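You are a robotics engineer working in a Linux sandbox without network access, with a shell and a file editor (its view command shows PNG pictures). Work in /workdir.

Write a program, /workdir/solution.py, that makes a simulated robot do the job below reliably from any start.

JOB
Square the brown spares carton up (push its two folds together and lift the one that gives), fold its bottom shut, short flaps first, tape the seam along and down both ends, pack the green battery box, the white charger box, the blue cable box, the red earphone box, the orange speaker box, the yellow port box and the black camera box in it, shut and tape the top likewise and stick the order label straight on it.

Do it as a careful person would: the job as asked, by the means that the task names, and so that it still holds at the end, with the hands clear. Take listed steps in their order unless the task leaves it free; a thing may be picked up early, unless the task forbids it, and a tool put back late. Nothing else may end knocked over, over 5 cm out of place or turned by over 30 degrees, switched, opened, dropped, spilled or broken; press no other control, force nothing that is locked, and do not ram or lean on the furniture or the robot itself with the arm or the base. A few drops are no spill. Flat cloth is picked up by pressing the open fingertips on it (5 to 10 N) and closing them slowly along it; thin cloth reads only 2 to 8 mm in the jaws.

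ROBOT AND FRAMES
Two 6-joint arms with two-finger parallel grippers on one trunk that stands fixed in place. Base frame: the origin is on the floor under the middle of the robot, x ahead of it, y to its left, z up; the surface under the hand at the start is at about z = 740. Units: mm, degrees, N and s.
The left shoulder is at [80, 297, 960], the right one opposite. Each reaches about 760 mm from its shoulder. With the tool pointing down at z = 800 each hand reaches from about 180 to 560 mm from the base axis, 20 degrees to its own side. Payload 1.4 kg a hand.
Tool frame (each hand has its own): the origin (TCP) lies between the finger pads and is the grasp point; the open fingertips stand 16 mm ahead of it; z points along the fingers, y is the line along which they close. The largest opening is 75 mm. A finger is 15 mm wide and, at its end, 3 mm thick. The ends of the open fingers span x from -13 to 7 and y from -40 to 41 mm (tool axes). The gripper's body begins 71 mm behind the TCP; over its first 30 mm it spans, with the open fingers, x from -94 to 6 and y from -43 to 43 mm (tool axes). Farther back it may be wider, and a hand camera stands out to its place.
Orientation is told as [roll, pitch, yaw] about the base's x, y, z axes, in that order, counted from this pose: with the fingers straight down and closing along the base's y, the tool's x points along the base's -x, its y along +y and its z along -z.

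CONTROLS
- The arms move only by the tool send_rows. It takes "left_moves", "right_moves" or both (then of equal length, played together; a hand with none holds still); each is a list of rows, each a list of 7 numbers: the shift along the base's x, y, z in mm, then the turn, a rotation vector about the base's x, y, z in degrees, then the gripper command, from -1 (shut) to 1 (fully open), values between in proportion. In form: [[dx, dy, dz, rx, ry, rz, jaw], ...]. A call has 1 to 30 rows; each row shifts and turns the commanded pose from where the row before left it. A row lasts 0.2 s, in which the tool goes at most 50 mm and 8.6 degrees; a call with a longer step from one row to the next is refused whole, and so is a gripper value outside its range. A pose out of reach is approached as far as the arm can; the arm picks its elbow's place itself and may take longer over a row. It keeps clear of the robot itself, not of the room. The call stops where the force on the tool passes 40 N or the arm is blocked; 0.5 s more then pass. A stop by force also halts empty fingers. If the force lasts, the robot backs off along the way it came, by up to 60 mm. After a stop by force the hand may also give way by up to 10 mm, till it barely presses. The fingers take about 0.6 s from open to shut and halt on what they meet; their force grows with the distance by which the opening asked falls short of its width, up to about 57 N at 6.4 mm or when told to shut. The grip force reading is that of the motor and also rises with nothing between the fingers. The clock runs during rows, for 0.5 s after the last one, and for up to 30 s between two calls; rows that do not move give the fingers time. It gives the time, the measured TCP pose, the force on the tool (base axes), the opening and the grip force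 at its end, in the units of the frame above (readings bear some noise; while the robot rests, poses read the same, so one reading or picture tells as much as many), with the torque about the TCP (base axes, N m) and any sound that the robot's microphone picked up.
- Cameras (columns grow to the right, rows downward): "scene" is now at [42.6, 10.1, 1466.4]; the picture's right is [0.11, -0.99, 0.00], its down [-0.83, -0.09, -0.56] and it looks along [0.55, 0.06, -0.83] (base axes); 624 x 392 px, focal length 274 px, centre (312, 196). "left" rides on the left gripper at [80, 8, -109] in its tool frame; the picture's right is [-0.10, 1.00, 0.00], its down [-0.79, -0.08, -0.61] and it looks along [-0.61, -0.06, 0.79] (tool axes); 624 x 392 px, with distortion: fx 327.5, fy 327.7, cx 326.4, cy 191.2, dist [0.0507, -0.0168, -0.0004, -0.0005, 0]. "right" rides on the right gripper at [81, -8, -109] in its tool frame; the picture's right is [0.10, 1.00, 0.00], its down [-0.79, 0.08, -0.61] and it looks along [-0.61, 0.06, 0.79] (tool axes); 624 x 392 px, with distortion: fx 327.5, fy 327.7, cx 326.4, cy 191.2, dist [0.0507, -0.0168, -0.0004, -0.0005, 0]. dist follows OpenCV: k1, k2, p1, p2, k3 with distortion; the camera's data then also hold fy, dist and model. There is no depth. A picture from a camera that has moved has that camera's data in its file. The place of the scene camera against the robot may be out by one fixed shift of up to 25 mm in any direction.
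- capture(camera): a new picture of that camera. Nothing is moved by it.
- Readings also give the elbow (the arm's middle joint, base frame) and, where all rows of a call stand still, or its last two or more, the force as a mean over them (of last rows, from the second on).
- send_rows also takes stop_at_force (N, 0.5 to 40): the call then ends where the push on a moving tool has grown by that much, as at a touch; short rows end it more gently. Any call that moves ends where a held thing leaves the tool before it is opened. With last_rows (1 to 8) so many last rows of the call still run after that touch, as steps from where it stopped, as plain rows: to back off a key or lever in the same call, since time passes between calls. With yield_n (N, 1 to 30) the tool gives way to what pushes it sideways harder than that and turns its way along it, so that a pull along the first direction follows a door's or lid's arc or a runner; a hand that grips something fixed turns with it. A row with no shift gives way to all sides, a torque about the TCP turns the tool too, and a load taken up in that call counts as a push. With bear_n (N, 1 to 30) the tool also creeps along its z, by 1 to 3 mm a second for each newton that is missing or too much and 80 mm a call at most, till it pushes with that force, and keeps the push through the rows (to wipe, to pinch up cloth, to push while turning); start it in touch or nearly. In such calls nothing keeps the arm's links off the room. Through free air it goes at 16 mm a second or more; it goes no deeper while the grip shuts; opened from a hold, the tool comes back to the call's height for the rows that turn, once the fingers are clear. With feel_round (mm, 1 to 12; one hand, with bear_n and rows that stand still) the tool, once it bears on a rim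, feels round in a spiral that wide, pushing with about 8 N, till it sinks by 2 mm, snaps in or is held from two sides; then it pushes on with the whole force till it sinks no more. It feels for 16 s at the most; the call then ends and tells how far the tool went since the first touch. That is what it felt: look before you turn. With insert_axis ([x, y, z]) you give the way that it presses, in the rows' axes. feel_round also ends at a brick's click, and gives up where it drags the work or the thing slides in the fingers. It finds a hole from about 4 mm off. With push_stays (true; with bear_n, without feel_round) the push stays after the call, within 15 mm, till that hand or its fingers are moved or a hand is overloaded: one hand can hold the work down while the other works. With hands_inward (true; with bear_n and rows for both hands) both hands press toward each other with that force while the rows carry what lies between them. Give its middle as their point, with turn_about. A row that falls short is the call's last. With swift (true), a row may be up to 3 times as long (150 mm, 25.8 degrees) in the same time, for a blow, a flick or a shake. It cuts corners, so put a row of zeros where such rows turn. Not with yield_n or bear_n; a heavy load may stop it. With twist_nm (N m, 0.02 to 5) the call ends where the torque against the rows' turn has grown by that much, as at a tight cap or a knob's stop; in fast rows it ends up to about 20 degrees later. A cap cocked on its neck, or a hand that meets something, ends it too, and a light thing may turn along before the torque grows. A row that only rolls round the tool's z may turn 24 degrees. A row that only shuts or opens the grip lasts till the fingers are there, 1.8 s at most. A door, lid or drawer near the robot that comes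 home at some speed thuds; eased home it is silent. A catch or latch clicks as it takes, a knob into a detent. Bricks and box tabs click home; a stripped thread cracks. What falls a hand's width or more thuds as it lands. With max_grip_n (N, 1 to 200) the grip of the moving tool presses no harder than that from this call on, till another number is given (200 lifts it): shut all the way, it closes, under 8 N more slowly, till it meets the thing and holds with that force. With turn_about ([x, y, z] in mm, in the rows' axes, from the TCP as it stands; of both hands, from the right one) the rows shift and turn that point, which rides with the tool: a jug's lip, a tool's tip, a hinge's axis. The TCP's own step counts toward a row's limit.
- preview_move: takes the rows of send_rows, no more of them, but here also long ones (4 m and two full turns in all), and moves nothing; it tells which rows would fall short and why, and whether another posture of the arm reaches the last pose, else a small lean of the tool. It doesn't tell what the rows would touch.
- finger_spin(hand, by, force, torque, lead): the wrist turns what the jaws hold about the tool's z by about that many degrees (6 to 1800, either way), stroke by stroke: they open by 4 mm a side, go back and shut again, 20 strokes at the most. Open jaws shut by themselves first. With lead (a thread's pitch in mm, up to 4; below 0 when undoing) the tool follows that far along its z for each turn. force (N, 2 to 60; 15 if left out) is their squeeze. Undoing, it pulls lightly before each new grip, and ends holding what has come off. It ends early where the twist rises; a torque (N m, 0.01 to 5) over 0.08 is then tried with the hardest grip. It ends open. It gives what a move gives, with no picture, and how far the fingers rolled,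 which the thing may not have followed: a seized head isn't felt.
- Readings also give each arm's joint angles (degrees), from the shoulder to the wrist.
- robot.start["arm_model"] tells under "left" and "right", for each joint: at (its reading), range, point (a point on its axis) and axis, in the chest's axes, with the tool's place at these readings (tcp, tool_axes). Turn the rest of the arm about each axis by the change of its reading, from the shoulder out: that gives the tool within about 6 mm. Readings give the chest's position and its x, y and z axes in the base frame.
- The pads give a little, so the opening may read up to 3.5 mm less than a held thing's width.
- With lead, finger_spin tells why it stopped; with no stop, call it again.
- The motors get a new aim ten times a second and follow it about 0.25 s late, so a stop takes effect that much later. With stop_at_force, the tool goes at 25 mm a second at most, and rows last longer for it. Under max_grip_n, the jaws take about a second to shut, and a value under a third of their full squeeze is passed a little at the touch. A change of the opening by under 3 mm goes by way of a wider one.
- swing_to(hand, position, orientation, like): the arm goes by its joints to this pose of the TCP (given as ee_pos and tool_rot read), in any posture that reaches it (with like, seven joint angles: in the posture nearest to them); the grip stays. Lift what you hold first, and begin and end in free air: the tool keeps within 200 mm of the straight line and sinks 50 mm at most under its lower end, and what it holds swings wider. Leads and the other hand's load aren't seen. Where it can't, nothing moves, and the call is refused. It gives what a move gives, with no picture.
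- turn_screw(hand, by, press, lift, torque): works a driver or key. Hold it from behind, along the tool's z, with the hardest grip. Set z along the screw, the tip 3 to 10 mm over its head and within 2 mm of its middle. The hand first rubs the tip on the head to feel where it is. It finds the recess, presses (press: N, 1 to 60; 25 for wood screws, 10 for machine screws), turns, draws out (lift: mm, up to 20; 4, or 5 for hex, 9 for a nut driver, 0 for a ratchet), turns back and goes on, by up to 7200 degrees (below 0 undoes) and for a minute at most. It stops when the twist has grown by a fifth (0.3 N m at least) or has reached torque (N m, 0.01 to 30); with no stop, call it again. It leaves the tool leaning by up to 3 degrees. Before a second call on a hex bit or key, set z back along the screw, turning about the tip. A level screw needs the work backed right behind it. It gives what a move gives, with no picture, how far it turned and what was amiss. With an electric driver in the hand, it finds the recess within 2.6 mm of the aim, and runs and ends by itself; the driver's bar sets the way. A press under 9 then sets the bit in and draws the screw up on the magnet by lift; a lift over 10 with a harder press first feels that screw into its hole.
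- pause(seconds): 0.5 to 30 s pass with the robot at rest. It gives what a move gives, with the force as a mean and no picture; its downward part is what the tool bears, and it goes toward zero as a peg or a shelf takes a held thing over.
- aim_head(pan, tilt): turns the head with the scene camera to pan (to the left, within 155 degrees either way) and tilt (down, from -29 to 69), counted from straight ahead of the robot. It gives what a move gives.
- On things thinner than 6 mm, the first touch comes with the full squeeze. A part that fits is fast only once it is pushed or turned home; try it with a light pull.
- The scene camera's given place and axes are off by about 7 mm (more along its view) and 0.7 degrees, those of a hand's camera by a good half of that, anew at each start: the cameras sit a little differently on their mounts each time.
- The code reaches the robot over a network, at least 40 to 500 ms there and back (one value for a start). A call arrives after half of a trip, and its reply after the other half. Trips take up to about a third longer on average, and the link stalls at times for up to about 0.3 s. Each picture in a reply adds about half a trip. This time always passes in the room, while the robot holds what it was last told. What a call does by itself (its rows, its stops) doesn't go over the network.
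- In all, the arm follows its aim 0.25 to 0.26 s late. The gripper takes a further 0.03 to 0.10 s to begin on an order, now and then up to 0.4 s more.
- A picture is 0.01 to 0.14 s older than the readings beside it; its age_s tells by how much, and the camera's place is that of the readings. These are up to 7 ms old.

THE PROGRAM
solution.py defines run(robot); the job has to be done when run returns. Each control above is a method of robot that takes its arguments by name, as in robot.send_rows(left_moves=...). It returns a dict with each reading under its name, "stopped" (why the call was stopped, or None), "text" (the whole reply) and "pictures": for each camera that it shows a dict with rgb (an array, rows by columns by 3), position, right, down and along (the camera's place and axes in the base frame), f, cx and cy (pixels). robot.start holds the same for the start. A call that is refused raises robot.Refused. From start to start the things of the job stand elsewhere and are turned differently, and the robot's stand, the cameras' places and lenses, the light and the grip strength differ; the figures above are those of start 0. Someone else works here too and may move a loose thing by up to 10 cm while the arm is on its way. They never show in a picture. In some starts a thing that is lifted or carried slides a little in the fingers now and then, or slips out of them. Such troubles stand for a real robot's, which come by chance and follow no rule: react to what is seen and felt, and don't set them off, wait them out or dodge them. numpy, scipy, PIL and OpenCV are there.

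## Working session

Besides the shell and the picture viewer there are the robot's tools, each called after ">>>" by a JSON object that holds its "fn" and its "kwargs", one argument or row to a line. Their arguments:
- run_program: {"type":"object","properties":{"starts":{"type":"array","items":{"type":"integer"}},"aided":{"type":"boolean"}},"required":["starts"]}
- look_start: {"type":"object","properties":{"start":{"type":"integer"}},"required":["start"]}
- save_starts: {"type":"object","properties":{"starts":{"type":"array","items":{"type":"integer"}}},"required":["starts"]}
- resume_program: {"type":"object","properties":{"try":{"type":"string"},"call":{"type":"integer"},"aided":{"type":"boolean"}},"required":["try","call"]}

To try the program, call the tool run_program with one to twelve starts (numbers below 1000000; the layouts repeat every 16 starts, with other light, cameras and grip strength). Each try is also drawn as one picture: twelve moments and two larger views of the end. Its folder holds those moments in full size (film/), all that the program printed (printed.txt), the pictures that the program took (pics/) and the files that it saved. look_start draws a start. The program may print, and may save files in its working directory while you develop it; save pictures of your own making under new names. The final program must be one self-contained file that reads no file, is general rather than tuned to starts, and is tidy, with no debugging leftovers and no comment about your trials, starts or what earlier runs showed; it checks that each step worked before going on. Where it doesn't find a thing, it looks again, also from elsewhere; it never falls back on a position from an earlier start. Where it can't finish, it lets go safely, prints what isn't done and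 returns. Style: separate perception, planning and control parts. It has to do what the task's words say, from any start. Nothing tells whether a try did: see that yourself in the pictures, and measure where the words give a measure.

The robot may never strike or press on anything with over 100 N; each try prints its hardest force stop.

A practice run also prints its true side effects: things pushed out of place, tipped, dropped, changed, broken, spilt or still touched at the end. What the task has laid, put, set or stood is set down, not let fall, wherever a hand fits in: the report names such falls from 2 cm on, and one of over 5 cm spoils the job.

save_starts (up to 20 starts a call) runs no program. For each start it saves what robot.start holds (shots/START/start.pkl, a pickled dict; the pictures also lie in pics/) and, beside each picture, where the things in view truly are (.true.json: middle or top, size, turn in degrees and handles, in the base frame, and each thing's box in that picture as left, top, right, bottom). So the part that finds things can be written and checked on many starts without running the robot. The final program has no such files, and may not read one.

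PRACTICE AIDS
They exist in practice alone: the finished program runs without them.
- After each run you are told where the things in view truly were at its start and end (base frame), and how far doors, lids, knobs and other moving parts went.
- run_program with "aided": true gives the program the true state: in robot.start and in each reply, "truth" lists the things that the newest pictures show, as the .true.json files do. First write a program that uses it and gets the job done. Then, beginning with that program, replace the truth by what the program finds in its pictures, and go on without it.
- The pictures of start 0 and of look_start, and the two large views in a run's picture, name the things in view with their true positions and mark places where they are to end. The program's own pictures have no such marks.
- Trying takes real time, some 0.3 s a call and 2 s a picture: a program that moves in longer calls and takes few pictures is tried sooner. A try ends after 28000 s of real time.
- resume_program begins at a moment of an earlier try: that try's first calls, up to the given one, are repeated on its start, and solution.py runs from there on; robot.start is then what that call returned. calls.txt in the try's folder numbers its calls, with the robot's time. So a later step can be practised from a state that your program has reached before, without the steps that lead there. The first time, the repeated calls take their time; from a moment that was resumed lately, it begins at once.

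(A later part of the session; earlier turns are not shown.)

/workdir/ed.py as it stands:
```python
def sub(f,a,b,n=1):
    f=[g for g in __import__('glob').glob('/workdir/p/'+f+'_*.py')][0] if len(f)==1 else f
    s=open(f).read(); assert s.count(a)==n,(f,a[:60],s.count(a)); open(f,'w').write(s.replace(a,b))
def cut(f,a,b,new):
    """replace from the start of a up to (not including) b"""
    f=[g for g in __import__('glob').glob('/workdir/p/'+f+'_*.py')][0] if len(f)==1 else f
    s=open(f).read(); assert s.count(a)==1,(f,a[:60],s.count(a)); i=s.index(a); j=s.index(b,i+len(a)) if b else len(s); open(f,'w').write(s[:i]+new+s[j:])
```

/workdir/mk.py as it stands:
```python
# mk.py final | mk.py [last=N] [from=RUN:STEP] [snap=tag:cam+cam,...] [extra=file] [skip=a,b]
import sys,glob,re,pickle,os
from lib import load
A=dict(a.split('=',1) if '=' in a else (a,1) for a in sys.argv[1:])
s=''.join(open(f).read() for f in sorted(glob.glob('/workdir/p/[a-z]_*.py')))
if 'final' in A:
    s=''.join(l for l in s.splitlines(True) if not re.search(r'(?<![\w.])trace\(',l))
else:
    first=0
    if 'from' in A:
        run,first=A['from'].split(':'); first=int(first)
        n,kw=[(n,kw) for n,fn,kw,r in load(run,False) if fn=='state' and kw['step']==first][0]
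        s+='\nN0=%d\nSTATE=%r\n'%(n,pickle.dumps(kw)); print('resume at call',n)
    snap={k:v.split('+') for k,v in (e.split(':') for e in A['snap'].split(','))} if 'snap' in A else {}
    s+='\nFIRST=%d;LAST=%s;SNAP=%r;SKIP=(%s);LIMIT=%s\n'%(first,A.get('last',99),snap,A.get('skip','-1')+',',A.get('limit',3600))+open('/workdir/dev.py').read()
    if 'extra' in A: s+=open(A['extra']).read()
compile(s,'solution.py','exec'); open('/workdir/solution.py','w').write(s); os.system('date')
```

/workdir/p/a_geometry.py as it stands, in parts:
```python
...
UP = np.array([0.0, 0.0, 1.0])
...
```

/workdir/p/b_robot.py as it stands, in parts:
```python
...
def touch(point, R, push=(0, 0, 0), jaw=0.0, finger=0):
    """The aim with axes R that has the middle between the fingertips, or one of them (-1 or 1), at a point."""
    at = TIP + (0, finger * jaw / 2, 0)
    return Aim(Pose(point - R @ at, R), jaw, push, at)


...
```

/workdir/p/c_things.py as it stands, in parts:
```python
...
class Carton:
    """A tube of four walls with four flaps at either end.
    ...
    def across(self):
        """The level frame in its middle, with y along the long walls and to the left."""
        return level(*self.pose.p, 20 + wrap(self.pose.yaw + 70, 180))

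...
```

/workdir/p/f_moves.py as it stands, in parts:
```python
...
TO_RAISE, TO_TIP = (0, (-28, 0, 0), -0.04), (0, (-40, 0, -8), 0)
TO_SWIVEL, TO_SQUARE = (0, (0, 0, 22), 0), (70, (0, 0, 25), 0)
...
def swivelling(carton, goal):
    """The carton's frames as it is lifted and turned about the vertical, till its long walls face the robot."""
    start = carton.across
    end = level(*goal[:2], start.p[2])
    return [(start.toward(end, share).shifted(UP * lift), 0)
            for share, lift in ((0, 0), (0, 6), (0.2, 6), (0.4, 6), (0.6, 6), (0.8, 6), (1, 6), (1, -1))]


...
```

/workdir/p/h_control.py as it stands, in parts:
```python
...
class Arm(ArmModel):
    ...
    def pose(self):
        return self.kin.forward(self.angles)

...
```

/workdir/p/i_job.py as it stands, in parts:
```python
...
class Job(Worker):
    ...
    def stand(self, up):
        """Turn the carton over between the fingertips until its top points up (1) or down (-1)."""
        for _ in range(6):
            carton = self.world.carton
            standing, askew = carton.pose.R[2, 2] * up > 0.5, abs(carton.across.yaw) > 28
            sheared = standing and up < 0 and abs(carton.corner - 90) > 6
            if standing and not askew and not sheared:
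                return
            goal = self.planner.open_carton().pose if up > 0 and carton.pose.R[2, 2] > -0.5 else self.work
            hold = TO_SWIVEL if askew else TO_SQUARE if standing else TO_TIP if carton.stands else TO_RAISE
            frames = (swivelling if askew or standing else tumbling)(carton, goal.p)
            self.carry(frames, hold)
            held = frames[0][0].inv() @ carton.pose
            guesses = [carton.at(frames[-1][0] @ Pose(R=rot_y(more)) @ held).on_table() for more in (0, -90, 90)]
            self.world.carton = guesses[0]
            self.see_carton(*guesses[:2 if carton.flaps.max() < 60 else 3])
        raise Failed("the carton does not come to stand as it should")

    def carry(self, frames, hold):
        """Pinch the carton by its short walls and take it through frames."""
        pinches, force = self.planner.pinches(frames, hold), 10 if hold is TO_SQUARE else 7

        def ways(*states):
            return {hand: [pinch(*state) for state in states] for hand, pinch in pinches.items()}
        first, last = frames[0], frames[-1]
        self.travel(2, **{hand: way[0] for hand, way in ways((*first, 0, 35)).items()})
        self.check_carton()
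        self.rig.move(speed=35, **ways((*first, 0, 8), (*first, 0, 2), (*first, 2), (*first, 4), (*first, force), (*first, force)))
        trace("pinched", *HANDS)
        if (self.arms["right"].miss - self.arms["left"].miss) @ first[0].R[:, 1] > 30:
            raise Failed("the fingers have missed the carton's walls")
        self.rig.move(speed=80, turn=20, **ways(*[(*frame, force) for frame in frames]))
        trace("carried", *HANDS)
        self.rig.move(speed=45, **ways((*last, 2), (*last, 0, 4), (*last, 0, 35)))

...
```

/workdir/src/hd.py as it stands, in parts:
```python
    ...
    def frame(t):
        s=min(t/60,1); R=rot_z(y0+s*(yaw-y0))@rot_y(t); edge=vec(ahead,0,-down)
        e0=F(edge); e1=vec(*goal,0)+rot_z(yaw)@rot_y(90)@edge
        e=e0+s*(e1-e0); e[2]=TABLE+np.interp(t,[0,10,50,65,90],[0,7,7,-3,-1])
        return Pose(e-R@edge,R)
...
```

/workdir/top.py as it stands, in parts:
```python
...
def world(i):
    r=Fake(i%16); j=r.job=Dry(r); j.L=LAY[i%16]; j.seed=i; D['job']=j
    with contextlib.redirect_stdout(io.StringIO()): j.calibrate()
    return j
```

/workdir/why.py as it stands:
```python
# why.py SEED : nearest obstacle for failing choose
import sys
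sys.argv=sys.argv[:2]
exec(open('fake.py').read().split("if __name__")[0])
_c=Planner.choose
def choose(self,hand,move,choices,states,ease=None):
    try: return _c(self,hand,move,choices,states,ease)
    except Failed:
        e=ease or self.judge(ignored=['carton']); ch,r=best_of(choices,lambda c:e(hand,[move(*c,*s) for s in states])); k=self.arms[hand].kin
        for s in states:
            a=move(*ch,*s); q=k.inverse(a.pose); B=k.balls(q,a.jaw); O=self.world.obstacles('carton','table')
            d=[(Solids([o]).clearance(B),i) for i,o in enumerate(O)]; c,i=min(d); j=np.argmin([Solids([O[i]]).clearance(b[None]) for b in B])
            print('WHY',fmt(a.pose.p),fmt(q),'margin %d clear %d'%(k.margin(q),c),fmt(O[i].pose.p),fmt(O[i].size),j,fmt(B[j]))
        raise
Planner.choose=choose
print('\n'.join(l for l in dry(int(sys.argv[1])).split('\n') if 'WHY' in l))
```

```bash
cd /workdir && cat p/g_plan.py
```

```text
# ======================================================================================================
# Planning: choosing postures, places and routes
# ======================================================================================================

def gun_load(grasp):
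    return Load(Gun.WEIGHT, grasp.inv()(Gun.MASS_CENTRE), Gun.blocks(grasp.inv()))


def box_load(box, grasp):
    return Load(0.6, grasp.inv().p, [box.at(grasp.inv())])


def best_of(choices, rate, enough=9.0):
    """The first choice that rates high enough, or else the best one; and its rating."""
    best = (None, -np.inf)
    for choice in choices:
        rating = rate(choice)
        if rating > best[1]:
            best = (choice, rating)
        if rating >= enough:
            break
    return best


class Planner:
    """Chooses how each move is made, so that the joints reach and nothing is hit."""

    # For each box, in the order of packing: its possible places across the carton, and what it goes on.
    STOWAGE = {"green": ((30,), "end"), "blue": ((-31, 30), "end"), "yellow": ((-28, 28), "end"), "red": ((34,), "floor"),
               "white": ((-28,), "floor"), "black": ((34,), "red"), "orange": ((-28,), "white")}
    ROUTE_ROOM = 25.0

    def __init__(self, world, arms):
        self.world, self.arms = world, arms

    # ---- rating

    def judge(self, touched=(), ignored=(), extra=()):
        """A function that tells how much room (mm) or joint travel (degrees), whichever is less, aims leave a hand.

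        The fingers may touch the table and the things named in touched.
        """
        for_fingers = Solids(self.world.obstacles("table", *touched, *ignored) + list(extra))
        for_body, for_guard = Solids(self.world.obstacles(*ignored) + list(extra)), Solids([World.PLATE])

        def ease(hand, aims, load=Load()):
            kin = self.arms[hand].kin
            postures = [kin.inverse(aim.pose) for aim in aims]
            margin = min(kin.margin(q) for q in postures) - 1
            if margin < 0:
                return margin - 20
            balls = [np.vstack([kin.balls(q, aim.jaw), carried(aim.pose, load.balls)]) for q, aim in zip(postures, aims)]
            return min(margin, for_fingers.clearance(np.vstack([b[:FINGER_BALLS] for b in balls])),
                       for_body.clearance(np.vstack([b[FINGER_BALLS:] for b in balls])),
                       for_guard.clearance(np.vstack([carried(aim.pose, GUARD) for aim in aims])) - 3)
        return ease

    def choose(self, hand, move, choices, states, ease=None):
        """A move with its first arguments bound to the choice that suits all of the states."""
        ease = ease or self.judge(ignored=["carton"])
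        choice, rating = best_of(choices, lambda choice: ease(hand, [move(*choice, *state) for state in states]))
        trace("choose", hand, getattr(move, "func", move).__name__, choice, rating)
        if rating < 0:
            raise Failed(f"the {hand} hand has no room for its move")
        return partial(move, *choice)

    # ---- routes

    def route(self, hand, start, goal, jaw, other):
        """Postures that lead a hand from one posture to an aim, clear of the things and of the other arm's balls."""
        arm = self.arms[hand]
        end = arm.kin.inverse(goal.pose)
        if arm.kin.margin(end) < -2:
            raise Failed(f"the {hand} hand cannot reach {goal.pose.p.round()}")
        solids = Solids(self.world.obstacles())

        def room(q):
            balls = arm.balls(q, jaw)
            return min(solids.clearance(balls), between(balls, other) - 10)

        first, last = room(start) - 3, room(end) - 3

        def spare(path):
            worst = 0.0
            for index in sorted(range(1, len(path) - 1), key=lambda index: index % 4):
                worst = min(worst, room(path[index]) - min(self.ROUTE_ROOM, first + 3 * index, last + 3 * (len(path) - 1 - index)))
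                if worst < -20:
                    break
            return worst

        path, rating = best_of((self.spaced(arm.kin, [start, *vias, end]) for vias in self.detours(hand, start, end)), spare, -1.0)
        if rating < -1: trace("route", hand, rating)
        if rating < -15:
            raise Failed(f"the {hand} hand finds no clear way to {goal.pose.p.round()}")
        return path

    def detours(self, hand, start, end):
        """Lists of postures to go by, the plainest first."""
        kin = self.arms[hand].kin

        def raised(q, by):
            above = kin.inverse(kin.forward(q).shifted(UP * by))
            return above if kin.margin(above) > 2 else np.clip(q - vec(0, by / 12, by / 8, 0, 0, 0), kin.LOW + 25 * np.eye(6)[2], kin.HIGH)

        yield []
        for by in (60, 130, 220):
            yield from ([raised((start + end) / 2, by)], [raised(start, by)], [raised(end, by)], [raised(start, by), raised(end, by)])
        rest = kin.inverse(resting(hand).pose)
        for by in (60, 150):
            yield [raised(start, by), rest, raised(end, by)]
        chance = np.random.default_rng(0)
        for _ in range(60):
            yield [np.clip(raised(q, 80) + chance.normal(size=6) * (20, 10, 15, 25, 25, 20), kin.LOW + 25, kin.HIGH - 5) for q in (start, end)]

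    @staticmethod
    def spaced(kin, corners):
        """Postures along straight lines between the given ones, half a row apart at full speed."""
        path = [corners[0]]
        for a, b in zip(corners, corners[1:]):
            poses = [kin.forward(q) for q in np.linspace(a, b, 4)]
            far, turn = np.max([one.gap(two) for one, two in zip(poses, poses[1:])], axis=0) * 3
            path += list(np.linspace(a, b, 2 + int(max(far / 22, turn / 3.9, np.abs(b - a).max() / 4)))[1:])

    def apart(self, paths):
        """Whether both arms can go their ways at the same time."""
        return all(between(*[self.arms[hand].balls(path[round(share * (len(path) - 1))], OPEN) for hand, path in paths.items()]) > 30
                   for share in np.linspace(0.05, 0.95, 14))

    # ---- looking

    def view(self, hand, target, distance):
        heading = self.heading(hand, target)
        choices = [(0, pitch, heading + turn, distance + farther)
                   for farther in (0, 60, 120) for pitch in (15, 5, -5, -15, -25, -35) for turn in (0, -40, 40)]
        return self.choose(hand, viewing, choices, [(target,)], lambda *way: self.judge()(*way) / 2)(target)

    def view_from(self, hand, target, distance, direction, angle):
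        """A sideways hand's view of a target, from about an angle off a direction."""
        def off(choice):
            return abs(math.degrees(math.acos(unit(viewing(*choice, target).pose(EYE) - target) @ direction)) - angle)
        side = SIDE[hand]
        choices = [(side * roll, pitch, -side * yaw, distance)
                   for roll in range(-30, 61, 15) for pitch in range(-60, 31, 15) for yaw in range(60, 136, 15)]
        return self.choose(hand, viewing, sorted(choices, key=off), [(target,)], lambda *way: self.judge()(*way) / 2)(target)

    def calibration_views(self, hand):
        """Views of the flat carton from postures that differ widely in every joint."""
        side, ease, views = SIDE[hand], self.judge(), []
        for roll, pitch, yaw, distance, aside in ((-35, 10, 0, 340, 60), (-50, 30, 50, 360, 0), (-10, -20, 55, 300, 80),
                                                  (10, 50, 90, 300, 80), (25, 40, -110, 300, 80), (10, -20, -110, 300, 80)):
            target = self.world.carton.pose.p + (0, side * aside, 0)
            nudges = sorted(itertools.product((0, -12, 12), (0, -12, 12), (0, -15, 15)), key=np.count_nonzero)
            view, rating = best_of((viewing(side * roll + a, pitch + b, side * yaw + c, distance, target) for a, b, c in nudges),
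                                   lambda aim: ease(hand, [aim, aim.shifted(-UP * 25)]), 5.0)
            if rating > 1:
                views.append(view)
        return views

    @staticmethod
    def nearer(point):
        return "left" if point[1] > 0 else "right"

    def heading(self, hand, point):
        return atan2(*(point - self.arms[hand].kin.base)[1::-1])

    # ---- the carton

    def work_place(self):
        """The level frame on the table where the carton is worked on, with x along the seam as it is taped."""
        table = self.world.table.p
        x, y = max(420, table[0] - World.TABLE_SIZE[0] / 2 + 140), np.clip(table[1] + 55, -20, 20)
        ease = self.judge(ignored=["carton", "gun", *Box.SIZES])
        heading = np.interp(x, (420, 490), (-27, -36))
        place, rating = best_of((level(x + more, y, TABLE, heading + turn) for more in (0, 15) for turn in (0, -4, 4)),
                                lambda place: min(self.tape_grasp(lid, ease=ease)[1] for lid in self.lids(place)))
        trace("work", place.p, place.yaw, rating)
        return place

    def open_carton(self):
        """The carton as it is to stand for packing: near the table's edge, where the hands reach down into it."""
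        x = max(370, self.world.table.p[0] - World.TABLE_SIZE[0] / 2 + 95)
        return Carton(level(x, -20, TABLE + Carton.LID, 90), flaps=(0, 0, 0, 0, 90, 90, 90, 90))

    @staticmethod
    def lids(work):
        """The carton's upper end at the place of work: upright, and standing on its top flaps."""
        return [work.shifted(UP * (2 * Carton.LID + flaps)) for flaps in (0, Carton.FLAP)]

    def squaring(self, ground, ignored=()):
        """The frame between the places where the folds are pushed, that frame once the walls stand and both hands' moves; and their rating."""
        ease = self.judge(ignored=["carton", *ignored])
        shift = np.clip(ground.p[1] + 20, 0, 70)

        def rated(along):
            first = ground @ Pose((along, 0, 0))
            last = first @ Pose((0, -shift, 0))
            left = best_of((-10, -25, -35, -45), lambda pitch: ease("left", [
                bracing(pitch, first, 2, 0, 8, 50), bracing(pitch, first, 2, 0, 5), bracing(pitch, first, 2, 0, -25),
                bracing(pitch, last, 95, 0, 0, 20), bracing(pitch, last, 95, 0, 130, 150)]))
            right = best_of(itertools.product((-20, -32, -42), (24, 18)), lambda choice: ease("right", [
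                caging(*choice, first, 2, 0, 0, 12, 60), caging(*choice, first, 2, 0, 0, 12), caging(*choice, first, 60),
                caging(*choice, last, 95), caging(*choice, last, 140)]))
            return (first, last, partial(bracing, left[0]), partial(caging, *right[0])), min(left[1], right[1])
        return best_of(map(rated, (0, -12, 25)), lambda plan: plan[1], 6.0)[0]

    def flat_place(self):
        """Where the flat carton has to lie to leave the right hand room beside the gun."""
        places = (self.world.carton.ground @ Pose((0, aside, 0)) for aside in (0, 20, 35, 50, 65))
        return best_of(places, lambda ground: self.squaring(ground, Box.SIZES)[1], 4.0)[0]

    def carton_slide(self, ground):
        """The left hand's move that draws the flat carton to a place, and the points on it where that begins and ends."""
        points = [frame((0, 60, 12)) for frame in (self.world.carton.ground, ground @ Pose((0, 8, 0)))]
        postures = [(from_rpy(0, pitch, 0),) for pitch in (-10, -25, -40)]
        return self.choose("left", sliding, postures, [(point, 0, high) for point in points for high in (0, 45)]), *points

    def pinches(self, frames, hold):
        """For each hand, how it pinches the carton through its frames."""
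        if frames[-1][1]:
            pitches = sorted(itertools.product(range(-80, -39, 5), range(-25, 31, 5)), key=lambda pair: abs(pair[1] - pair[0] - 80))
        else:
            pitches = [(pitch, pitch) for pitch in (-20, -35, -5, -50, 10, -65, 25, -80)]
        choices = [(hold, lean, *pair) for pair in pitches for lean in ((55, 65) if hold is TO_SQUARE else (37, 30, 24))]
        states = [(*frames[0], 0, 35), *frames[::2], frames[-1], (*frames[-1], 0, 35)]
        return {hand: self.choose(hand, partial(pinching, hand), choices, states) for hand in HANDS}

    def short_folds(self, lid):
        states = [(lid, *state) for state in SHORT_FOLD[::2] + SHORT_RELEASE[-1:]]
        return {hand: self.choose(hand, partial(folding_short, hand), [(12,), (17,), (22,), (27,)], states) for hand in HANDS}

    def long_folds(self, lid):
        states = [(lid, 0, 0, 40), (lid, 40), (lid, 90)]
        choices = {"left": [(25, -40), (25, -48)], "right": [(45, -10), (45, -22), (45, 5), (38, -30)]}
        return {hand: self.choose(hand, partial(folding_long, hand), choices[hand], states) for hand in HANDS}

    def flap_grip(self, lids):
        states = [(lids[0], 45, 50), *[(lid,) for lid in lids], (lids[-1], 45, 50)]
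        return self.choose("left", gripping_flap, [(side, pitch) for pitch in (-20, -10, -30, -40) for side in (-1, 1)], states)

    def steady(self, lid):
        return partial(self.choose("left", steadying, [(38, -20), (38, -32), (38, -44)], [(lid,)]), lid)

    # ---- the gun and the label

    def tape_grasp(self, lid, places=(), ease=None):
        """The grasp on the gun that suits a stroke over a lid and the places where it lies, and its rating."""
        ease = ease or self.judge(ignored=["carton", "gun"])
        states = TAPE_APPROACH[:2] + (TAPE_ON[-1], TAPE_ALONG[-1], TAPE_ROUND[3], TAPE_DOWN[-1]) + TAPE_LEAVE[1:]
        return best_of((gun_grasp(pitch, 180) for pitch in (20, 12, 5)), lambda grasp: min(
            [ease("right", [taping(grasp, lid, *state) for state in states], gun_load(grasp))]
            + [ease("right", reaching_gun(place, grasp)) for place in places]), 6.0)

    def carry_grasp(self, places, ease=None):
        """The grasp that takes the gun from one lying place to another, and its rating."""
        ease = ease or self.judge(ignored=["gun"])
        return best_of((gun_grasp(pitch, 0) for pitch in (30, 20, 10, 0)),
                       lambda grasp: ease("right", [aim for place in places for aim in reaching_gun(place, grasp)]))

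    def gun_parking(self, work):
        """Where the gun can lie, turned so that it can be taken for taping, and out of the way of all else."""
        home = self.world.gun
        free = self.judge(ignored=["gun", "carton", *Box.SIZES])
        ease = self.judge(ignored=["gun", "carton", *Box.SIZES], extra=[Block(work, (250, 180, 540))])
        zones = Solids(self.work_zones(work) + self.world.obstacles("table", "gun", "carton", *Box.SIZES))
        boxes = Solids(self.world.boxes.values())
        at_label = np.vstack([carried(holding_label(30, self.world.feeder, *state).pose, hand_balls(26)) for state in LABEL_APPROACH])

        def rate(place):
            balls = np.vstack([block.balls for block in Gun.blocks(place)])
            room = min(zones.clearance(balls) - 5, Solids(Gun.blocks(place)).clearance(at_label) - 5, self.world.on_table(balls[:, :3]))
            if room < 0:
                return room - 50
            rating = min(room, self.carry_grasp([home, place], ease)[1])
            for lid in self.lids(work):
                grasp, taking = self.tape_grasp(lid, [place], free)
                rating = min(rating, taking + 3, ease("right", reaching_gun(place, grasp)) + 3)
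            return rating if boxes.clearance(balls) > 20 else min(rating, 4.0)

        places = [level(x, home.p[1] + dy, home.p[2], yaw) for x in range(380, 521, 20) for dy in range(-60, 101, 15) for yaw in (80, 92, 68, 56)]
        place, rating = best_of(sorted(places, key=lambda place: abs(place.p[0] - 450) + abs(place.p[1] + 390) / 2), rate)
        trace("parking", place.p, place.yaw, rating)
        if rating < 0:
            raise Failed("there is no room to lay the gun ready")
        return place

    def label_moves(self, lid):
        """Where the label goes on the lid, how the right hand holds it and how the left presses it."""
        label, ease = self.world.feeder, self.judge(touched=["feeder", "carton"])

        def rate(choice):
            place, skew = choice
            return ease("right", [holding_label(skew, label, *state) for state in LABEL_APPROACH + LABEL_LIFT]
                        + [holding_label(skew, place, *state) for state in LABEL_LAY + LABEL_LEAVE])
        places = [lid @ Pose((along, -42, 0)) for along in (25, 45, 0)]
        (place, skew), rating = best_of(itertools.product(places, (30, 38, 45, 22)), rate)
        trace("label", lid.inv()(place.p), skew, rating)
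        if rating < 0:
            raise Failed("the label cannot be brought to the carton")
        dab = self.choose("left", dabbing, [(35, -25), (35, -40), (25, -50)], [(place, 45, 60, 60), (place, 45, -25), (place, -45, -25)])
        return place, partial(holding_label, skew), partial(dab, place)

    # ---- the boxes

    @staticmethod
    def work_zones(work):
        """The room on the table that the carton and the gun sweep at the place of work."""
        turning = [Block(level(*work.p, yaw), (265, 195, 200)) for yaw in np.linspace(-90, work.yaw, 5)]
        return turning + [Block(level(*work.p), (290, 265, 200)), Block(work, (380, 70, 200))]

    @staticmethod
    def squaring_zones(ground, work):
        """The room that the fingers need beside the flat carton, and the carton on its way to the place of work."""
        sweep = [Block(ground.toward(level(*work.p), share), (285, 260, 200)) for share in (0.3, 0.6)]
        return sweep + [span(ground, (-45, 35), (-340, 165), (0, 100))]

    def stowing(self, name, hand):
        """The free places for a box in the upright carton.  Each hand reaches the end that is away from its own side."""
        places, under = self.STOWAGE[name]
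        along, high = (73 * SIDE[hand], 2 * Carton.CARD) if under == "end" else (0, Carton.CARD + Box.SIZES.get(under, (0, 0, 0))[2])
        boxes = [Box(name, Pose((along, across, high + Box.SIZES[name][2] / 2 - 2 * Carton.LID))) for across in places]
        packed = self.world.packed.values()
        if name == "blue" and any(box.pose.p[0] < 0 for box in packed) and hand == "right":
            return []
        return [box.at(self.world.carton.lid @ box.pose) for box in boxes if Solids(packed).clearance(box.balls) > -6]

    def packing(self, box):
        """The hand, the grasp, the place in the upright carton and the way there for a box; None if it cannot be taken as it lies."""
        carton = self.world.carton
        ease = self.judge(ignored=["carton", box.name], extra=Carton(carton.pose).panels()[:8])
        pitches = (35, 30, 40) if self.STOWAGE[box.name][1] == "end" else (0, 6, -6)
        hand = self.nearer(box.pose.p)

        def choices():
            for stowed, pitch, turn in itertools.product(self.stowing(box.name, hand), pitches, (0, 180)):
                grasp, place = box_grasp(box, turn, pitch), stowed.at(stowed.pose.moved(0, 0, turn + 90 - 90 * SIDE[hand]))
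                if ease(hand, reaching(box, grasp)) > 3:
                    for last, first in itertools.product((0, 6, 12), (12, 22, 32)):
                        yield hand, grasp, place, lowering(first, last, place, grasp, carton.lid)
        plan, rating = best_of(choices(), lambda plan: ease(hand, plan[3]), 3.5)
        return plan if rating > -3 else None

    def foreseen(self, name, gun):
        """A planner for the time when the named box is to be packed."""
        world, order = copy.copy(self.world), list(self.STOWAGE)
        world.carton, world.gun = self.open_carton(), gun
        world.boxes = {other: box for other, box in world.boxes.items() if other in order[order.index(name):]}
        return Planner(world, self.arms)

    def grasps(self, box):
        """The hands and grasps that can take a box as it lies, the surest first."""
        ease = self.judge(ignored=[box.name])
        hands = [hand for hand in HANDS if box.pose.p[1] * SIDE[hand] > -120]
        for skews, pitch in itertools.product(((0,), (-14, 14), (-27, 27), (-38, 38)), (0, 15, 28, 38, 47)):
            for skew, turn, hand in itertools.product(skews, (0, 180, 90, 270), hands):
                grasp = box_grasp(box, turn + skew, pitch)
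                if box_width(box, grasp) < OPEN - 9 and ease(hand, reaching(box, grasp)) > 3:
                    yield hand, grasp

    def within_reach(self, box):
        """Whether a box can be taken, if need be after it has been drawn nearer."""
        if any(self.grasps(box)):
            return True
        slide = self.slide(box)
        return slide is not None and any(self.grasps(slide[-1]))

    def restaging(self, box, zones, later):
        """The hand, the grasp, a place outside the zones and the way there, for a box that the planner later has to pack; or None."""
        ease = self.judge(ignored=[box.name])
        grasps = list(itertools.islice(self.grasps(box), 3))
        for suits in (later.packing, lambda place: zones and any(later.grasps(place))):
            for hand, grasp in grasps:
                for place in itertools.islice(self.free_places(box, hand, grasp, zones), 300):
                    way = reaching(place, grasp, 16)
                    if ease(hand, way) > 4 and suits(place):
                        return hand, grasp, place, way
        return None

    def free_places(self, box, hand, grasp, zones):
        """A box at places on the table that leave room round it, the handiest first."""
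        x, y = World.TABLE_SIZE[:2] / 2 - 30
        spots = self.world.table(grid((-x, x), (-y, y), box.size[2] / 2, 44).reshape(-1, 3))
        away = np.linalg.norm((spots - self.arms[hand].kin.base)[:, :2], axis=1)
        things = Solids(self.world.obstacles("table", *Box.SIZES) + zones
                        + [Block(other.pose, other.size + 28) for other in self.world.boxes.values() if other.name != box.name])
        rated = []
        for spot, far in zip(spots[away < 640], away[away < 640]):
            room = things.clearance(np.array([(*spot, box.size[1] / 2)]))
            if room > 10:
                rated.append((abs(far - 400) - 4 * min(room, 50), tuple(spot)))
        for (_, spot), turn in itertools.product(sorted(rated), (0, -35, 35, -70, 70)):
            place = box.at(level(*spot, self.heading(hand, vec(*spot)) + turn - atan2(-grasp.R[0, 1], grasp.R[1, 1])))
            if things.clearance(place.balls) > 10:
                yield place

    def slide(self, box):
        """The hand, its move and the place to which a box that is too far to be taken can be drawn; or None."""
        ease, things = self.judge(ignored=[box.name]), Solids(self.world.obstacles("table", box.name))
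        hand = self.nearer(box.pose.p + (0, 50, 0))
        heading = self.heading(hand, box.pose.p)
        least = min(things.clearance(box.balls) - 1, 20)
        postures = [from_rpy(0, -pitch, heading + turn) @ rot_z(spin) for turn in (0, -25, 25) for pitch in (25, 35, 45, 52, 58) for spin in (90, -90)]
        for far, turn in sorted(itertools.product(range(30, 151, 20), range(-60, 61, 15)), key=lambda pull: -pull[0] * cos(pull[1])):
            way = [box.at(box.pose.shifted(rot_z(heading + turn) @ (-far * share, 0, 0))) for share in np.linspace(0, 1, 6)]
            if min(things.clearance(stage.balls) for stage in way) > least and self.world.on_table(way[-1].corners) > 10:
                R, rating = best_of(postures, lambda R: ease(hand, [sliding(R, box.top, 0, 45), sliding(R, box.top), sliding(R, way[-1].top)]))
                if rating > 0:
                    return hand, partial(sliding, R), way[-1]
        return None

    def retreat(self, hand, aim):
        """The short straight move that frees a hand best."""
        back, outward, ease = -aim.pose.R[:, 2], vec(0, SIDE[hand], 0), self.judge()
        ways = [aim.shifted(unit(way) * far) for far in (60, 130, 210) for way in (back + UP * 0.5, UP, UP + outward)]
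        return best_of(ways, lambda way: ease(hand, [way], self.arms[hand].load), 15.0)[0]
```

```bash
cd /workdir && cat p/f_moves.py; OMP_NUM_THREADS=1 timeout 300 python3 why.py 4
```

```text
# ======================================================================================================
# Planning: the shapes of the hands' moves
#
# Each function gives one aim.  Its first arguments are the planner's to choose, and the last ones tell
# how far the move has got.
# ======================================================================================================

def viewing(roll, pitch, yaw, distance, target):
    """With a target in the part of the hand's picture that the fingers leave free."""
    R = from_rpy(roll, pitch, yaw)
    return Aim(Pose(target - R @ (EYE + unit((-0.42, 0, 0.9)) * distance), R), OPEN)


def resting(hand):
    """Out of the way, and watching the place of work."""
    return viewing(38 * SIDE[hand], -16, -107 * SIDE[hand], 545, vec(440, 0, 850))


CAGE = 48.0
RISING = ((16, 22), (22, 18), (30, 12), (40, 9), (50, 6))


def rising_fold(corner):
    """Where the fold that gives is at a corner angle, and the direction from there to the other fold."""
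    fold = vec(0, -Carton.LONG / 2 - Carton.WIDE * cos(corner), Carton.CARD + Carton.WIDE * sin(corner))
    return fold, unit(vec(0, Carton.LONG / 2, Carton.CARD) - fold)


def bracing(pitch, ground, corner, force=0.0, gap=0.0, high=0.0):
    """The left fingertips against the fold that stays down: on the table, or so high on the wall above it."""
    R = ground.R @ from_rpy(-np.interp(corner, (40, 60, 95), (20, 30, 38)), pitch, 0)
    inset = high * cos(corner) / sin(corner) if corner > 45 else 0.0
    push = -force * rising_fold(corner)[1] * (1, 1, 0) - UP * (0.0 if high else 1.5)
    return touch(ground((0, Carton.LONG / 2 + 5 + gap - inset, high)), R, ground.R @ push)


def caging(pitch, lean, ground, corner, force=0.0, down=0.0, gap=0.0, high=0.0):
    """The open right hand over the fold that gives, with its outer finger behind that fold."""
    fold, inward = rising_fold(corner)
    lean = np.interp(corner, (12, 30, 90, 140), (lean, 24, 24, 14))
    depth = np.interp(corner, (0, 30), (6.5 - 8 * sin(abs(pitch)), CAGE * sin(lean) - 4))
    out = max((Carton.CARD - depth * cos(corner)) / sin(corner), -0.4 * depth) if corner > 30 else -2.0
    return touch(ground(fold + (0, -out - gap, high - depth)), ground.R @ from_rpy(lean, pitch, 0),
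                 ground.R @ inward * force - UP * down, CAGE, -1)


# Ways to pinch the carton: the jaws' opening, the middle between the hands and the slope of the line between them.
# Held behind its middle, the carton goes over by its own weight.  Open fingertips lie side by side, and press it square.
TO_RAISE, TO_TIP = (0, (-28, 0, 0), -0.04), (0, (-40, 0, -8), 0)
TO_SWIVEL, TO_SQUARE = (0, (0, 0, 22), 0), (70, (0, 0, 25), 0)


def pinching(hand, hold, lean, first, last, frame, turned=0.0, force=0.0, gap=0.0):
    """Fingertips on a short wall.  They turn with the carton from their first pitch on, but not beyond the last."""
    side, (jaw, middle, slope) = SIDE[hand], hold
    R = frame.R @ from_rpy(-side * lean, min(first, last - turned), 0) @ rot_z(side * 90 if jaw else 0)
    outward = side * vec(0, 1, slope)
    return touch(frame(middle + outward * (Carton.LONG / 2 + 6 + gap)), R, force * (0.06 * UP - frame.R @ outward), jaw)


def tumbling(carton, goal):
    """The carton's frames, each with its turn, as it goes over forward, just clear of the table, and on to a place."""
    start = carton.across
    corners = start.inv()(np.vstack(carton.parts()))
    frames = []
    for turned in range(0, 91, 10):
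        frame = start.toward(level(*goal), min(turned / 80, 1)) @ Pose(R=rot_y(turned))
        lift = np.interp(turned, (0, 10, 60, 80, 90), (0, 7, 12, 7, -1))
        frames.append((frame.shifted(UP * (TABLE + lift - frame(corners)[:, 2].min())), turned))
    return frames


def swivelling(carton, goal):
    """The carton's frames as it is lifted and turned about the vertical, till its long walls face the robot."""
    start = carton.across
    end = level(*goal[:2], start.p[2])
    return [(start.toward(end, share).shifted(UP * lift), 0)
            for share, lift in ((0, 0), (0, 6), (0.2, 6), (0.4, 6), (0.6, 6), (0.8, 6), (1, 6), (1, -1))]


def folding(hinge, R, radius, angle, force=0.0, gap=0.0):
    """Fingertips on the outside of a flap.  The hinge's frame is level, with y outward."""
    outward = hinge.R @ (0, cos(angle), sin(angle))
    return touch(hinge((0, -radius * sin(angle), radius * cos(angle))) + outward * gap, R, -force * outward)


def folding_short(hand, tilt, lid, *state):
    """On the short flap at the hand's own side.  The lid's x points to the right."""
    side = SIDE[hand]
    hinge = lid @ level(-side * Carton.LONG / 2, 0, -1.5 * Carton.CARD, 90 * side)
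    return folding(hinge, lid.R @ rot_x(tilt) @ from_rpy(0, -22, 90 - 90 * side), 63, *state)


SHORT_FOLD = ((0, 0, 50), (0, 0, 25), (20, 1, 16), (40, 2, 11), (65, 3, 8), (90, 3, 6), (110, 3, 8), (130, 3, 10), (147, 3, 11))
SHORT_RELEASE = ((120, 1, 9), (90, 0, 8), (60, 0, 30), (35, 0, 50))


def folding_long(hand, lean, pitch, lid, angle, *state):
    """On the long flap at the hand's own side.  The lid's x points away from the robot."""
    side = SIDE[hand]
    hinge = lid @ level(HOLD_AT, side * Carton.WIDE / 2, -0.5 * Carton.CARD, 90 - 90 * side)
    radius = 66 if hand == "left" else np.interp(angle, (40, 90), (62, 50))
    return folding(hinge, lid.R @ from_rpy(-side * lean, pitch, 0), radius, angle, *state)


HOLD_AT = -50.0


def straddling(pitch, lid, jaw, lean, force):
    """The left hand with one fingertip on its own long flap, and the other one opening out over the seam."""
    return touch(lid((HOLD_AT, 21, 0.5)), lid.R @ from_rpy(-lean, pitch, 0), -UP * force, jaw, 1)


STRADDLE = ((19, 25, 6), (38, 25, 6), (38, 25, 6), (38, 0, 6), (38, 0, 9), (38, 0, 12))


def steadying(lean, pitch, lid, down=0.0, along=0.0):
    """The left fingertips on the lid, beside the way of the tape."""
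    return touch(lid((10, 60, 3)), lid.R @ from_rpy(-lean, pitch, 0), lid.R @ (along, 0, -down))


def gripping_flap(side, pitch, lid, high=0.0, jaw=0.0):
    """The jaws over the edge of a long flap that stands up."""
    return Aim(lid @ Pose((0, side * (Carton.WIDE + Carton.CARD) / 2, Carton.FLAP - 15 + high), from_rpy(0, pitch, 0)), jaw)


def gun_grasp(pitch, turn):
    """The tool's pose in the gun's frame.  Taping needs the turn of 180, which has the camera over the roll."""
    return Pose((-50, -18, -3), from_rpy(0, -pitch, 0) @ rot_z(turn))


def reaching_gun(gun, grasp):
    """The aims over the gun's handle and round it."""
    return [Aim((gun @ grasp).shifted(UP * high), 48) for high in (90, 0)]


def taping(grasp, lid, along, high, lean, push_along=0.0, push_up=0.0):
    """The gun upright over the seam, leaning toward the robot, with its roller's axle at a place in the lid's frame.

    On the upright carton it goes no lower than to where the bottom's tape ends.
    """
    R = lid.R @ axes_along((0, -1, 0), (sin(lean), 0, -cos(lean)))
    gun = Pose(lid((along, 0, max(high, TABLE + 60 - lid.p[2]))) - R @ Gun.ROLLER, R)
    return Aim(gun @ grasp, 0.0, lid.R @ (push_along, 0, push_up), grasp.inv()(Gun.ROLLER))


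TAPE_APPROACH = ((168, 54, 22), (163, -51, 15), (149, -51, 15))
TAPE_STICK = ((136, -51, 15), (136, -51, 15, -2), (136, -51, 15, -4), (136, -51, 15, -5))
TAPE_UP = ((136, -28, 16, -5.5), (136, -3, 18, -5.5), (136, 5, 20, -3), (136, 10, 21, -1), (132, 15, 22))
TAPE_OVER = tuple((124 - 5 * step, 14 + 1.2 * step, 22) for step in range(9))
TAPE_ON = ((80, 12, 22, 0, -6),)
TAPE_BACK = ((114, 12, 22, 0, -6), (114, 12, 22, 0, -7))
TAPE_ALONG = ((60, 12, 26, -1, -6), (-100, 12, 38, -1, -6))
TAPE_ROUND = ((-116, 12, 41, -1, -3), (-127, 12, 43, -1, -1), (-140, 8, 45, -1, 0), (-144, -10, 47, 0, -0.5),
              (-136, -13, 47, 2), (-136, -13, 47, 4), (-136, -26, 47, 5))
TAPE_DOWN = ((-136, -54, 47, 5, -1),)
TAPE_CUT = tuple((-136, -54, lean, 5) for lean in (41, 36, 31, 26))
TAPE_LEAVE = ((-138, -54, 30), (-160, -54, 25), (-165, 50, 25))


def box_grasp(box, turn, pitch):
    """The tool's pose in a box's frame."""
    half = box.size[2] / 2
    high = max(half - 17, 3 + 8 * sin(abs(pitch)) - half)
    return touch(rot_z(turn) @ (7 * sin(pitch), 0, high), from_rpy(0, -pitch, turn)).pose


def box_width(box, grasp):
    """How wide a box is for the fingers."""
    along, across = np.abs(grasp.R[:2, 1])
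    return min((box.size[0] + 16 * across) / max(along, 1e-6), (box.size[1] + 16 * along) / max(across, 1e-6))


def reaching(box, grasp, room=22.0):
    """The aims over a box and round it."""
    aim = Aim(box.pose @ grasp, min(box_width(box, grasp) + room, OPEN))
    return [aim.shifted(UP * 40 - aim.pose.R[:, 2] * 30), aim]


def lowering(first, last, box, grasp, lid):
    """The way of a held box into the open carton: down the middle, and then over to its place.

    The hand leans toward the robot, by the first angle over the flaps and by the last one at the place.
    """
    along, across, high = lid.inv()(box.pose.p)
    over = Carton.FLAP + 20 + box.size[2] / 2 - high
    way = []
    for inward, up, lean in ((1, over, first), (1, 0.6 * over, 0.65 * first), (0.7, 50, max(last, 0.3 * first)), (0, 36, last), (0, 0, last)):
        shift = lid.R @ (-0.14 * along * inward, (0.5 * lean - 0.8 * across) * inward, up + box.size[1] / 2 * sin(lean))
        way.append(Aim(Pose(box.pose.p + shift, from_rotvec(lid.R[:, 0] * lean) @ box.pose.R) @ grasp, box_width(box, grasp) + 8))
    return way


def sliding(R, point, force=0.0, high=0.0):
    """Fingertips on top of a thing, to draw it over the table."""
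    return touch(point + UP * (3 + high), R, -UP * force)


def holding_label(skew, label, dip, high=0.0, along=0.0, back=0.0, jaw=0.0):
    """The jaws, nearly level, round the near end of the label."""
    R = label.R @ rot_y(dip) @ rot_z(skew) @ from_rpy(0, -90, 0) @ rot_z(-90)
    return touch(label((along - 41, -14, high)) - R[:, 2] * back, R, jaw=jaw)


LABEL_APPROACH = ((15, 70, 0, 50, 26), (15, -5, 0, 50, 26), (15, -2, 0, 0, 26))
LABEL_LIFT = ((15, 6), (15, 30), (8, 110, -30))
LABEL_LAY = ((5, 90), (10, 55, 12), (15, 40, 9), (22, 25, 4))
LABEL_DABS = ((20, 0), (-2, 0), (-24, 0), (-46, 0), (-46, -25), (-46, 25), (46, 25), (46, -25))
LABEL_LEAVE = ((30, 18, 3, 0, 14), (30, 18, 3, 25, 14), (30, 30, 3, 45, 14))


def dabbing(lean, pitch, label, along, across, high=0.0, force=0.0):
    """The left fingertips on the label."""
    return touch(label((along, across, 3 + high)), label.R @ from_rpy(-lean, pitch, 0), -UP * force)


WHY [323,-162,844] [29,-10,159,-13,101,36] margin 16 clear -2 [33,0,826] [266,800,101] 62 [183,-160,875,20]
WHY [335,-129,843] [34,-3,153,-14,105,41] margin 21 clear 9 [33,0,826] [266,800,101] 62 [196,-127,874,20]
WHY [353,-139,905] [21,-2,128,24,82,34] margin 46 clear 101 [33,0,826] [266,800,101] 62 [232,-154,978,20]
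WHY [375,-146,941] [13,16,98,55,68,25] margin 32 clear 163 [59,-300,945] [98,100,140] 90 [152,-279,1213,40]
WHY [398,-151,955] [11,32,75,76,64,17] margin 12 clear 161 [59,-300,945] [98,100,140] 90 [217,-271,1184,40]
WHY [420,-153,939] [11,40,65,80,65,11] margin 7 clear 162 [59,-300,945] [98,100,140] 90 [248,-265,1161,40]
WHY [425,-153,917] [10,42,67,76,65,11] margin 11 clear 162 [59,-300,945] [98,100,140] 90 [254,-264,1156,40]
WHY [426,-188,917] [6,42,67,78,65,6] margin 9 clear 164 [59,-300,945] [98,100,140] 90 [255,-280,1156,40]
```

```bash
cd /workdir && cat > e1.py <<'EOF'
from ed import *
sub('f',"""    return touch(frame(middle + outward * (Carton.LONG / 2 + 6 + gap)), R, force * (0.06 * UP - frame.R @ outward), jaw)
""","""    point = frame(middle + outward * (Carton.LONG / 2 + 6 + gap)) + UP * 0.6 * max(gap - 8, 0)
    return touch(point, R, force * (0.06 * UP - frame.R @ outward), jaw)
""")
sub('g',"""    def pinches(self, frames, hold):
""","""    def turning(self, goal, standing):
        \"\"\"The carton's frames, the hold and the hands' moves that turn it over toward a place, or press it square if it is standing.

        A carton that lies askew, or leaves the hands no room for that, is swivelled there instead.
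        \"\"\"
        carton = self.world.carton
        if not carton.askew:
            hold = TO_SQUARE if standing else TO_TIP if carton.stands else TO_RAISE
            frames = (swivelling if standing else tumbling)(carton, goal)
            with contextlib.suppress(Failed):
                return frames, hold, self.pinches(frames, hold)
        frames = swivelling(carton, goal)
        return frames, TO_SWIVEL, self.pinches(frames, TO_SWIVEL)

    def pinches(self, frames, hold):
""")
sub('i',"""            standing, askew = carton.pose.R[2, 2] * up > 0.5, abs(carton.across.yaw) > 28
            sheared = standing and up < 0 and abs(carton.corner - 90) > 6
            if standing and not askew and not sheared:
""","""            standing = carton.pose.R[2, 2] * up > 0.5
            sheared = standing and up < 0 and abs(carton.corner - 90) > 6
            if standing and not carton.askew and not sheared:
""")
sub('i',"""            hold = TO_SWIVEL if askew else TO_SQUARE if standing else TO_TIP if carton.stands else TO_RAISE
            frames = (swivelling if askew or standing else tumbling)(carton, goal.p)
            self.carry(frames, hold)
""","""            frames, hold, pinches = self.planner.turning(goal.p, standing)
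            self.carry(frames, pinches, 10 if hold is TO_SQUARE else 7)
""")
sub('i',"""    def carry(self, frames, hold):
        \"\"\"Pinch the carton by its short walls and take it through frames.\"\"\"
        pinches, force = self.planner.pinches(frames, hold), 10 if hold is TO_SQUARE else 7

""","""    def carry(self, frames, pinches, force):
        \"\"\"Pinch the carton by its short walls and take it through frames.\"\"\"
""")
EOF
PYTHONPATH=. python3 e1.py; sed -n 1,30p p/a_geometry.py; sed -n 1,100p p/c_things.py
```

```text
"""Pack a spares order: square the carton, tape its bottom, pack seven boxes, tape its top and label it.

The parts, in order: geometry, models of the robot and the things, perception, planning, control and
the steps of the job.  Units are mm, degrees and N; poses are in the base frame unless said otherwise.
"""
import copy
import itertools
import math
from functools import cached_property, lru_cache, partial

import cv2
import numpy as np
from numpy.lib.stride_tricks import sliding_window_view
from scipy.spatial.distance import cdist
from scipy.spatial.transform import Rotation

# ======================================================================================================
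# Geometry
# ======================================================================================================

UP = np.array([0.0, 0.0, 1.0])
TOOL_DOWN = np.diag([-1.0, 1.0, -1.0])
CUBE = np.array(list(itertools.product((-1.0, 1.0), repeat=3)))
LATTICE = np.array(list(itertools.product(np.linspace(-1, 1, 5), np.linspace(-1, 1, 4), (-1, 1))))
TABLE = 740.0
SIDE = {"left": 1, "right": -1}
HANDS = tuple(SIDE)
OTHER = dict(zip(HANDS, HANDS[::-1]))


# ======================================================================================================
# Models of the things
# ======================================================================================================

class Carton:
    """A tube of four walls with four flaps at either end.

    Its frame sits in the middle of the tube, with x along the long walls and z along the tube.  The flap
    angles (0 straight on, 90 shut) are those of the +z end and then of the -z end, each in the order
    +x, -x (short flaps), +y, -y (long flaps).  The corner angle is 90 once the tube is square.
    """

    LONG, WIDE, HIGH, CARD, FLAP, SLOT = 240.0, 170.0, 101.0, 3.5, 85.0, 7.0
    LID, FLAT = (HIGH + CARD) / 2, 2.2

    def __init__(self, pose, corner=90.0, flaps=np.zeros(8)):
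        self.pose, self.corner, self.flaps = pose, corner, np.array(flaps, float)

    @classmethod
    def lying(cls, ground, corner, flaps=np.zeros(8)):
        """On one long wall, whose middle is at the frame ground, with the tube along that frame's x."""
        middle = (0, -cls.WIDE / 2 * cos(corner), cls.CARD + cls.WIDE / 2 * sin(corner))
        return cls(ground @ Pose(middle, axes_along((1, 0, 0), (0, 1, 0))), corner, flaps)

    @property
    def ground(self):
        """The frame under the long wall on which it lies."""
        middle = self.across((0, self.WIDE / 2 * cos(self.corner), 0))
        return level(*middle[:2], TABLE, self.across.yaw)

    @property
    def across(self):
        """The level frame in its middle, with y along the long walls and to the left."""
        return level(*self.pose.p, 20 + wrap(self.pose.yaw + 70, 180))

    @property
    def lid(self):
        """The level frame on its upper end as that would be when shut, with x along the seam and to the right."""
        return self.across.moved(0, 0, -90).shifted(UP * self.LID)

    @property
    def stands(self):
        """Whether it is on one of its ends."""
        return abs(self.pose.R[2, 2]) > 0.5

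    @property
    def upper(self):
        """Which of the flaps are those of its upper end."""
        return slice(0, 4) if self.pose.R[2, 2] > 0 else slice(4, 8)

    def at(self, pose):
        return Carton(pose, self.corner, self.flaps)

    def folded(self, *upper):
        carton = self.at(self.pose)
        carton.flaps[self.upper] = upper
        return carton

    def on_table(self):
        return self.at(self.pose.shifted(UP * (TABLE - np.vstack(self.parts())[:, 2].min())))

    def panels(self):
        """The four walls and then the eight flaps."""
        across = vec(-cos(self.corner), sin(self.corner), 0) * self.WIDE / 2
        along = vec(self.LONG / 2, 0, 0)
        short, long = (self.WIDE, self.HIGH / 2 - self.CARD), (self.LONG, self.HIGH / 2)
        sides = [(along, 90 - self.corner, *short), (-along, 270 - self.corner, *short), (across, 90, *long), (-across, -90, *long)]
        walls, flaps = [], [None] * 8
        for k, (middle, outward, width, hinge) in enumerate(sides):
            wall = self.pose @ Pose(middle, rot_z(outward))
            walls.append(Block(wall @ Pose((self.CARD / 2, 0, 0)), (self.CARD, width, 2 * hinge)))
            for index, end in ((k, 1), (k + 4, -1)):
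                bend = rot_y(-end * self.flaps[index])
                centre = (self.CARD / 2, 0, end * hinge) + bend[:, 2] * end * self.FLAP / 2
                flaps[index] = Block(wall @ Pose(centre, bend), (self.CARD, width - self.SLOT, self.FLAP))
        return walls + flaps

    def parts(self):
        return [panel.corners for panel in self.panels()]

    def creases(self):
        """The ends of the creases and slots that show on the upper side of the flat carton."""
        panels = self.panels()
        short, long = panels[0], panels[2]
        lines = [wall.pose(wall.size / 2 * [(1, -0.95, end), (1, 0.95, end)]) for wall in (short, long) for end in (-1, 1)]
        return lines + [short.pose(short.size / 2 * [(1, 1, 0.1 * end), (1, 1, 2.7 * end)]) for end in (-1, 1)]


class Box(Block):
    """One of the boxes to be packed, with x along its long side."""

    SIZES = {"green": (72, 54, 18), "white": (62, 46, 34), "blue": (76, 40, 24), "red": (58, 52, 28),
             "orange": (56, 44, 26), "yellow": (52, 42, 20), "black": (48, 38, 22)}

    def __init__(self, name, pose, size=None):
        super().__init__(pose, self.SIZES[name] if size is None else size)
        self.name = name

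    def at(self, pose):
        return Box(self.name, pose, self.size)
```

```bash
cd /workdir && cat > e1.py <<'EOF'
from ed import *
sub('a',"import copy\n","import contextlib\nimport copy\n")
sub('c',"""    @property
    def upper(self):
""","""    @property
    def askew(self):
        \"\"\"Whether its long walls are far from facing the robot.\"\"\"
        return abs(self.across.yaw) > 28

    @property
    def upper(self):
""")
EOF
PYTHONPATH=. python3 e1.py; python3 mk.py; (OMP_NUM_THREADS=1 timeout 550 python3 fake.py 2:8 'failed|Stopped|arms|packed, taped' | cut -c1-200)
```

```text
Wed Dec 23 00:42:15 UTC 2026
2(2) 5:WARN arms 7 | 5:WARN arms 9 | 17:WARN arms 10 | 17:WARN arms 10 | 22:The order is packed, taped and labelled.
3(3) 5:WARN arms 7 | 5:WARN arms 9 | 17:WARN arms 10 | 17:WARN arms 10 | 22:The order is packed, taped and labelled.
4(4) 5:WARN arms 7 | 5:WARN arms 9 | 17:WARN arms 10 | 17:WARN arms 10 | 22:The order is packed, taped and labelled.
5(5) 5:WARN arms 7 | 5:WARN arms 9 | 17:WARN arms 10 | 17:WARN arms 10 | 22:The order is packed, taped and labelled.
6(6) 5:WARN arms 7 | 5:WARN arms 9 | 17:WARN arms 10 | 17:WARN arms 10 | 22:The order is packed, taped and labelled.
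7(7) 5:WARN arms 6 | 5:WARN arms 9 | 17:WARN arms 9 | 17:WARN arms 10 | 21:WARN arms 4 | 21:WARN arms 4 | 21:WARN arms 4 | 22:The order is packed, taped and labelled.
```

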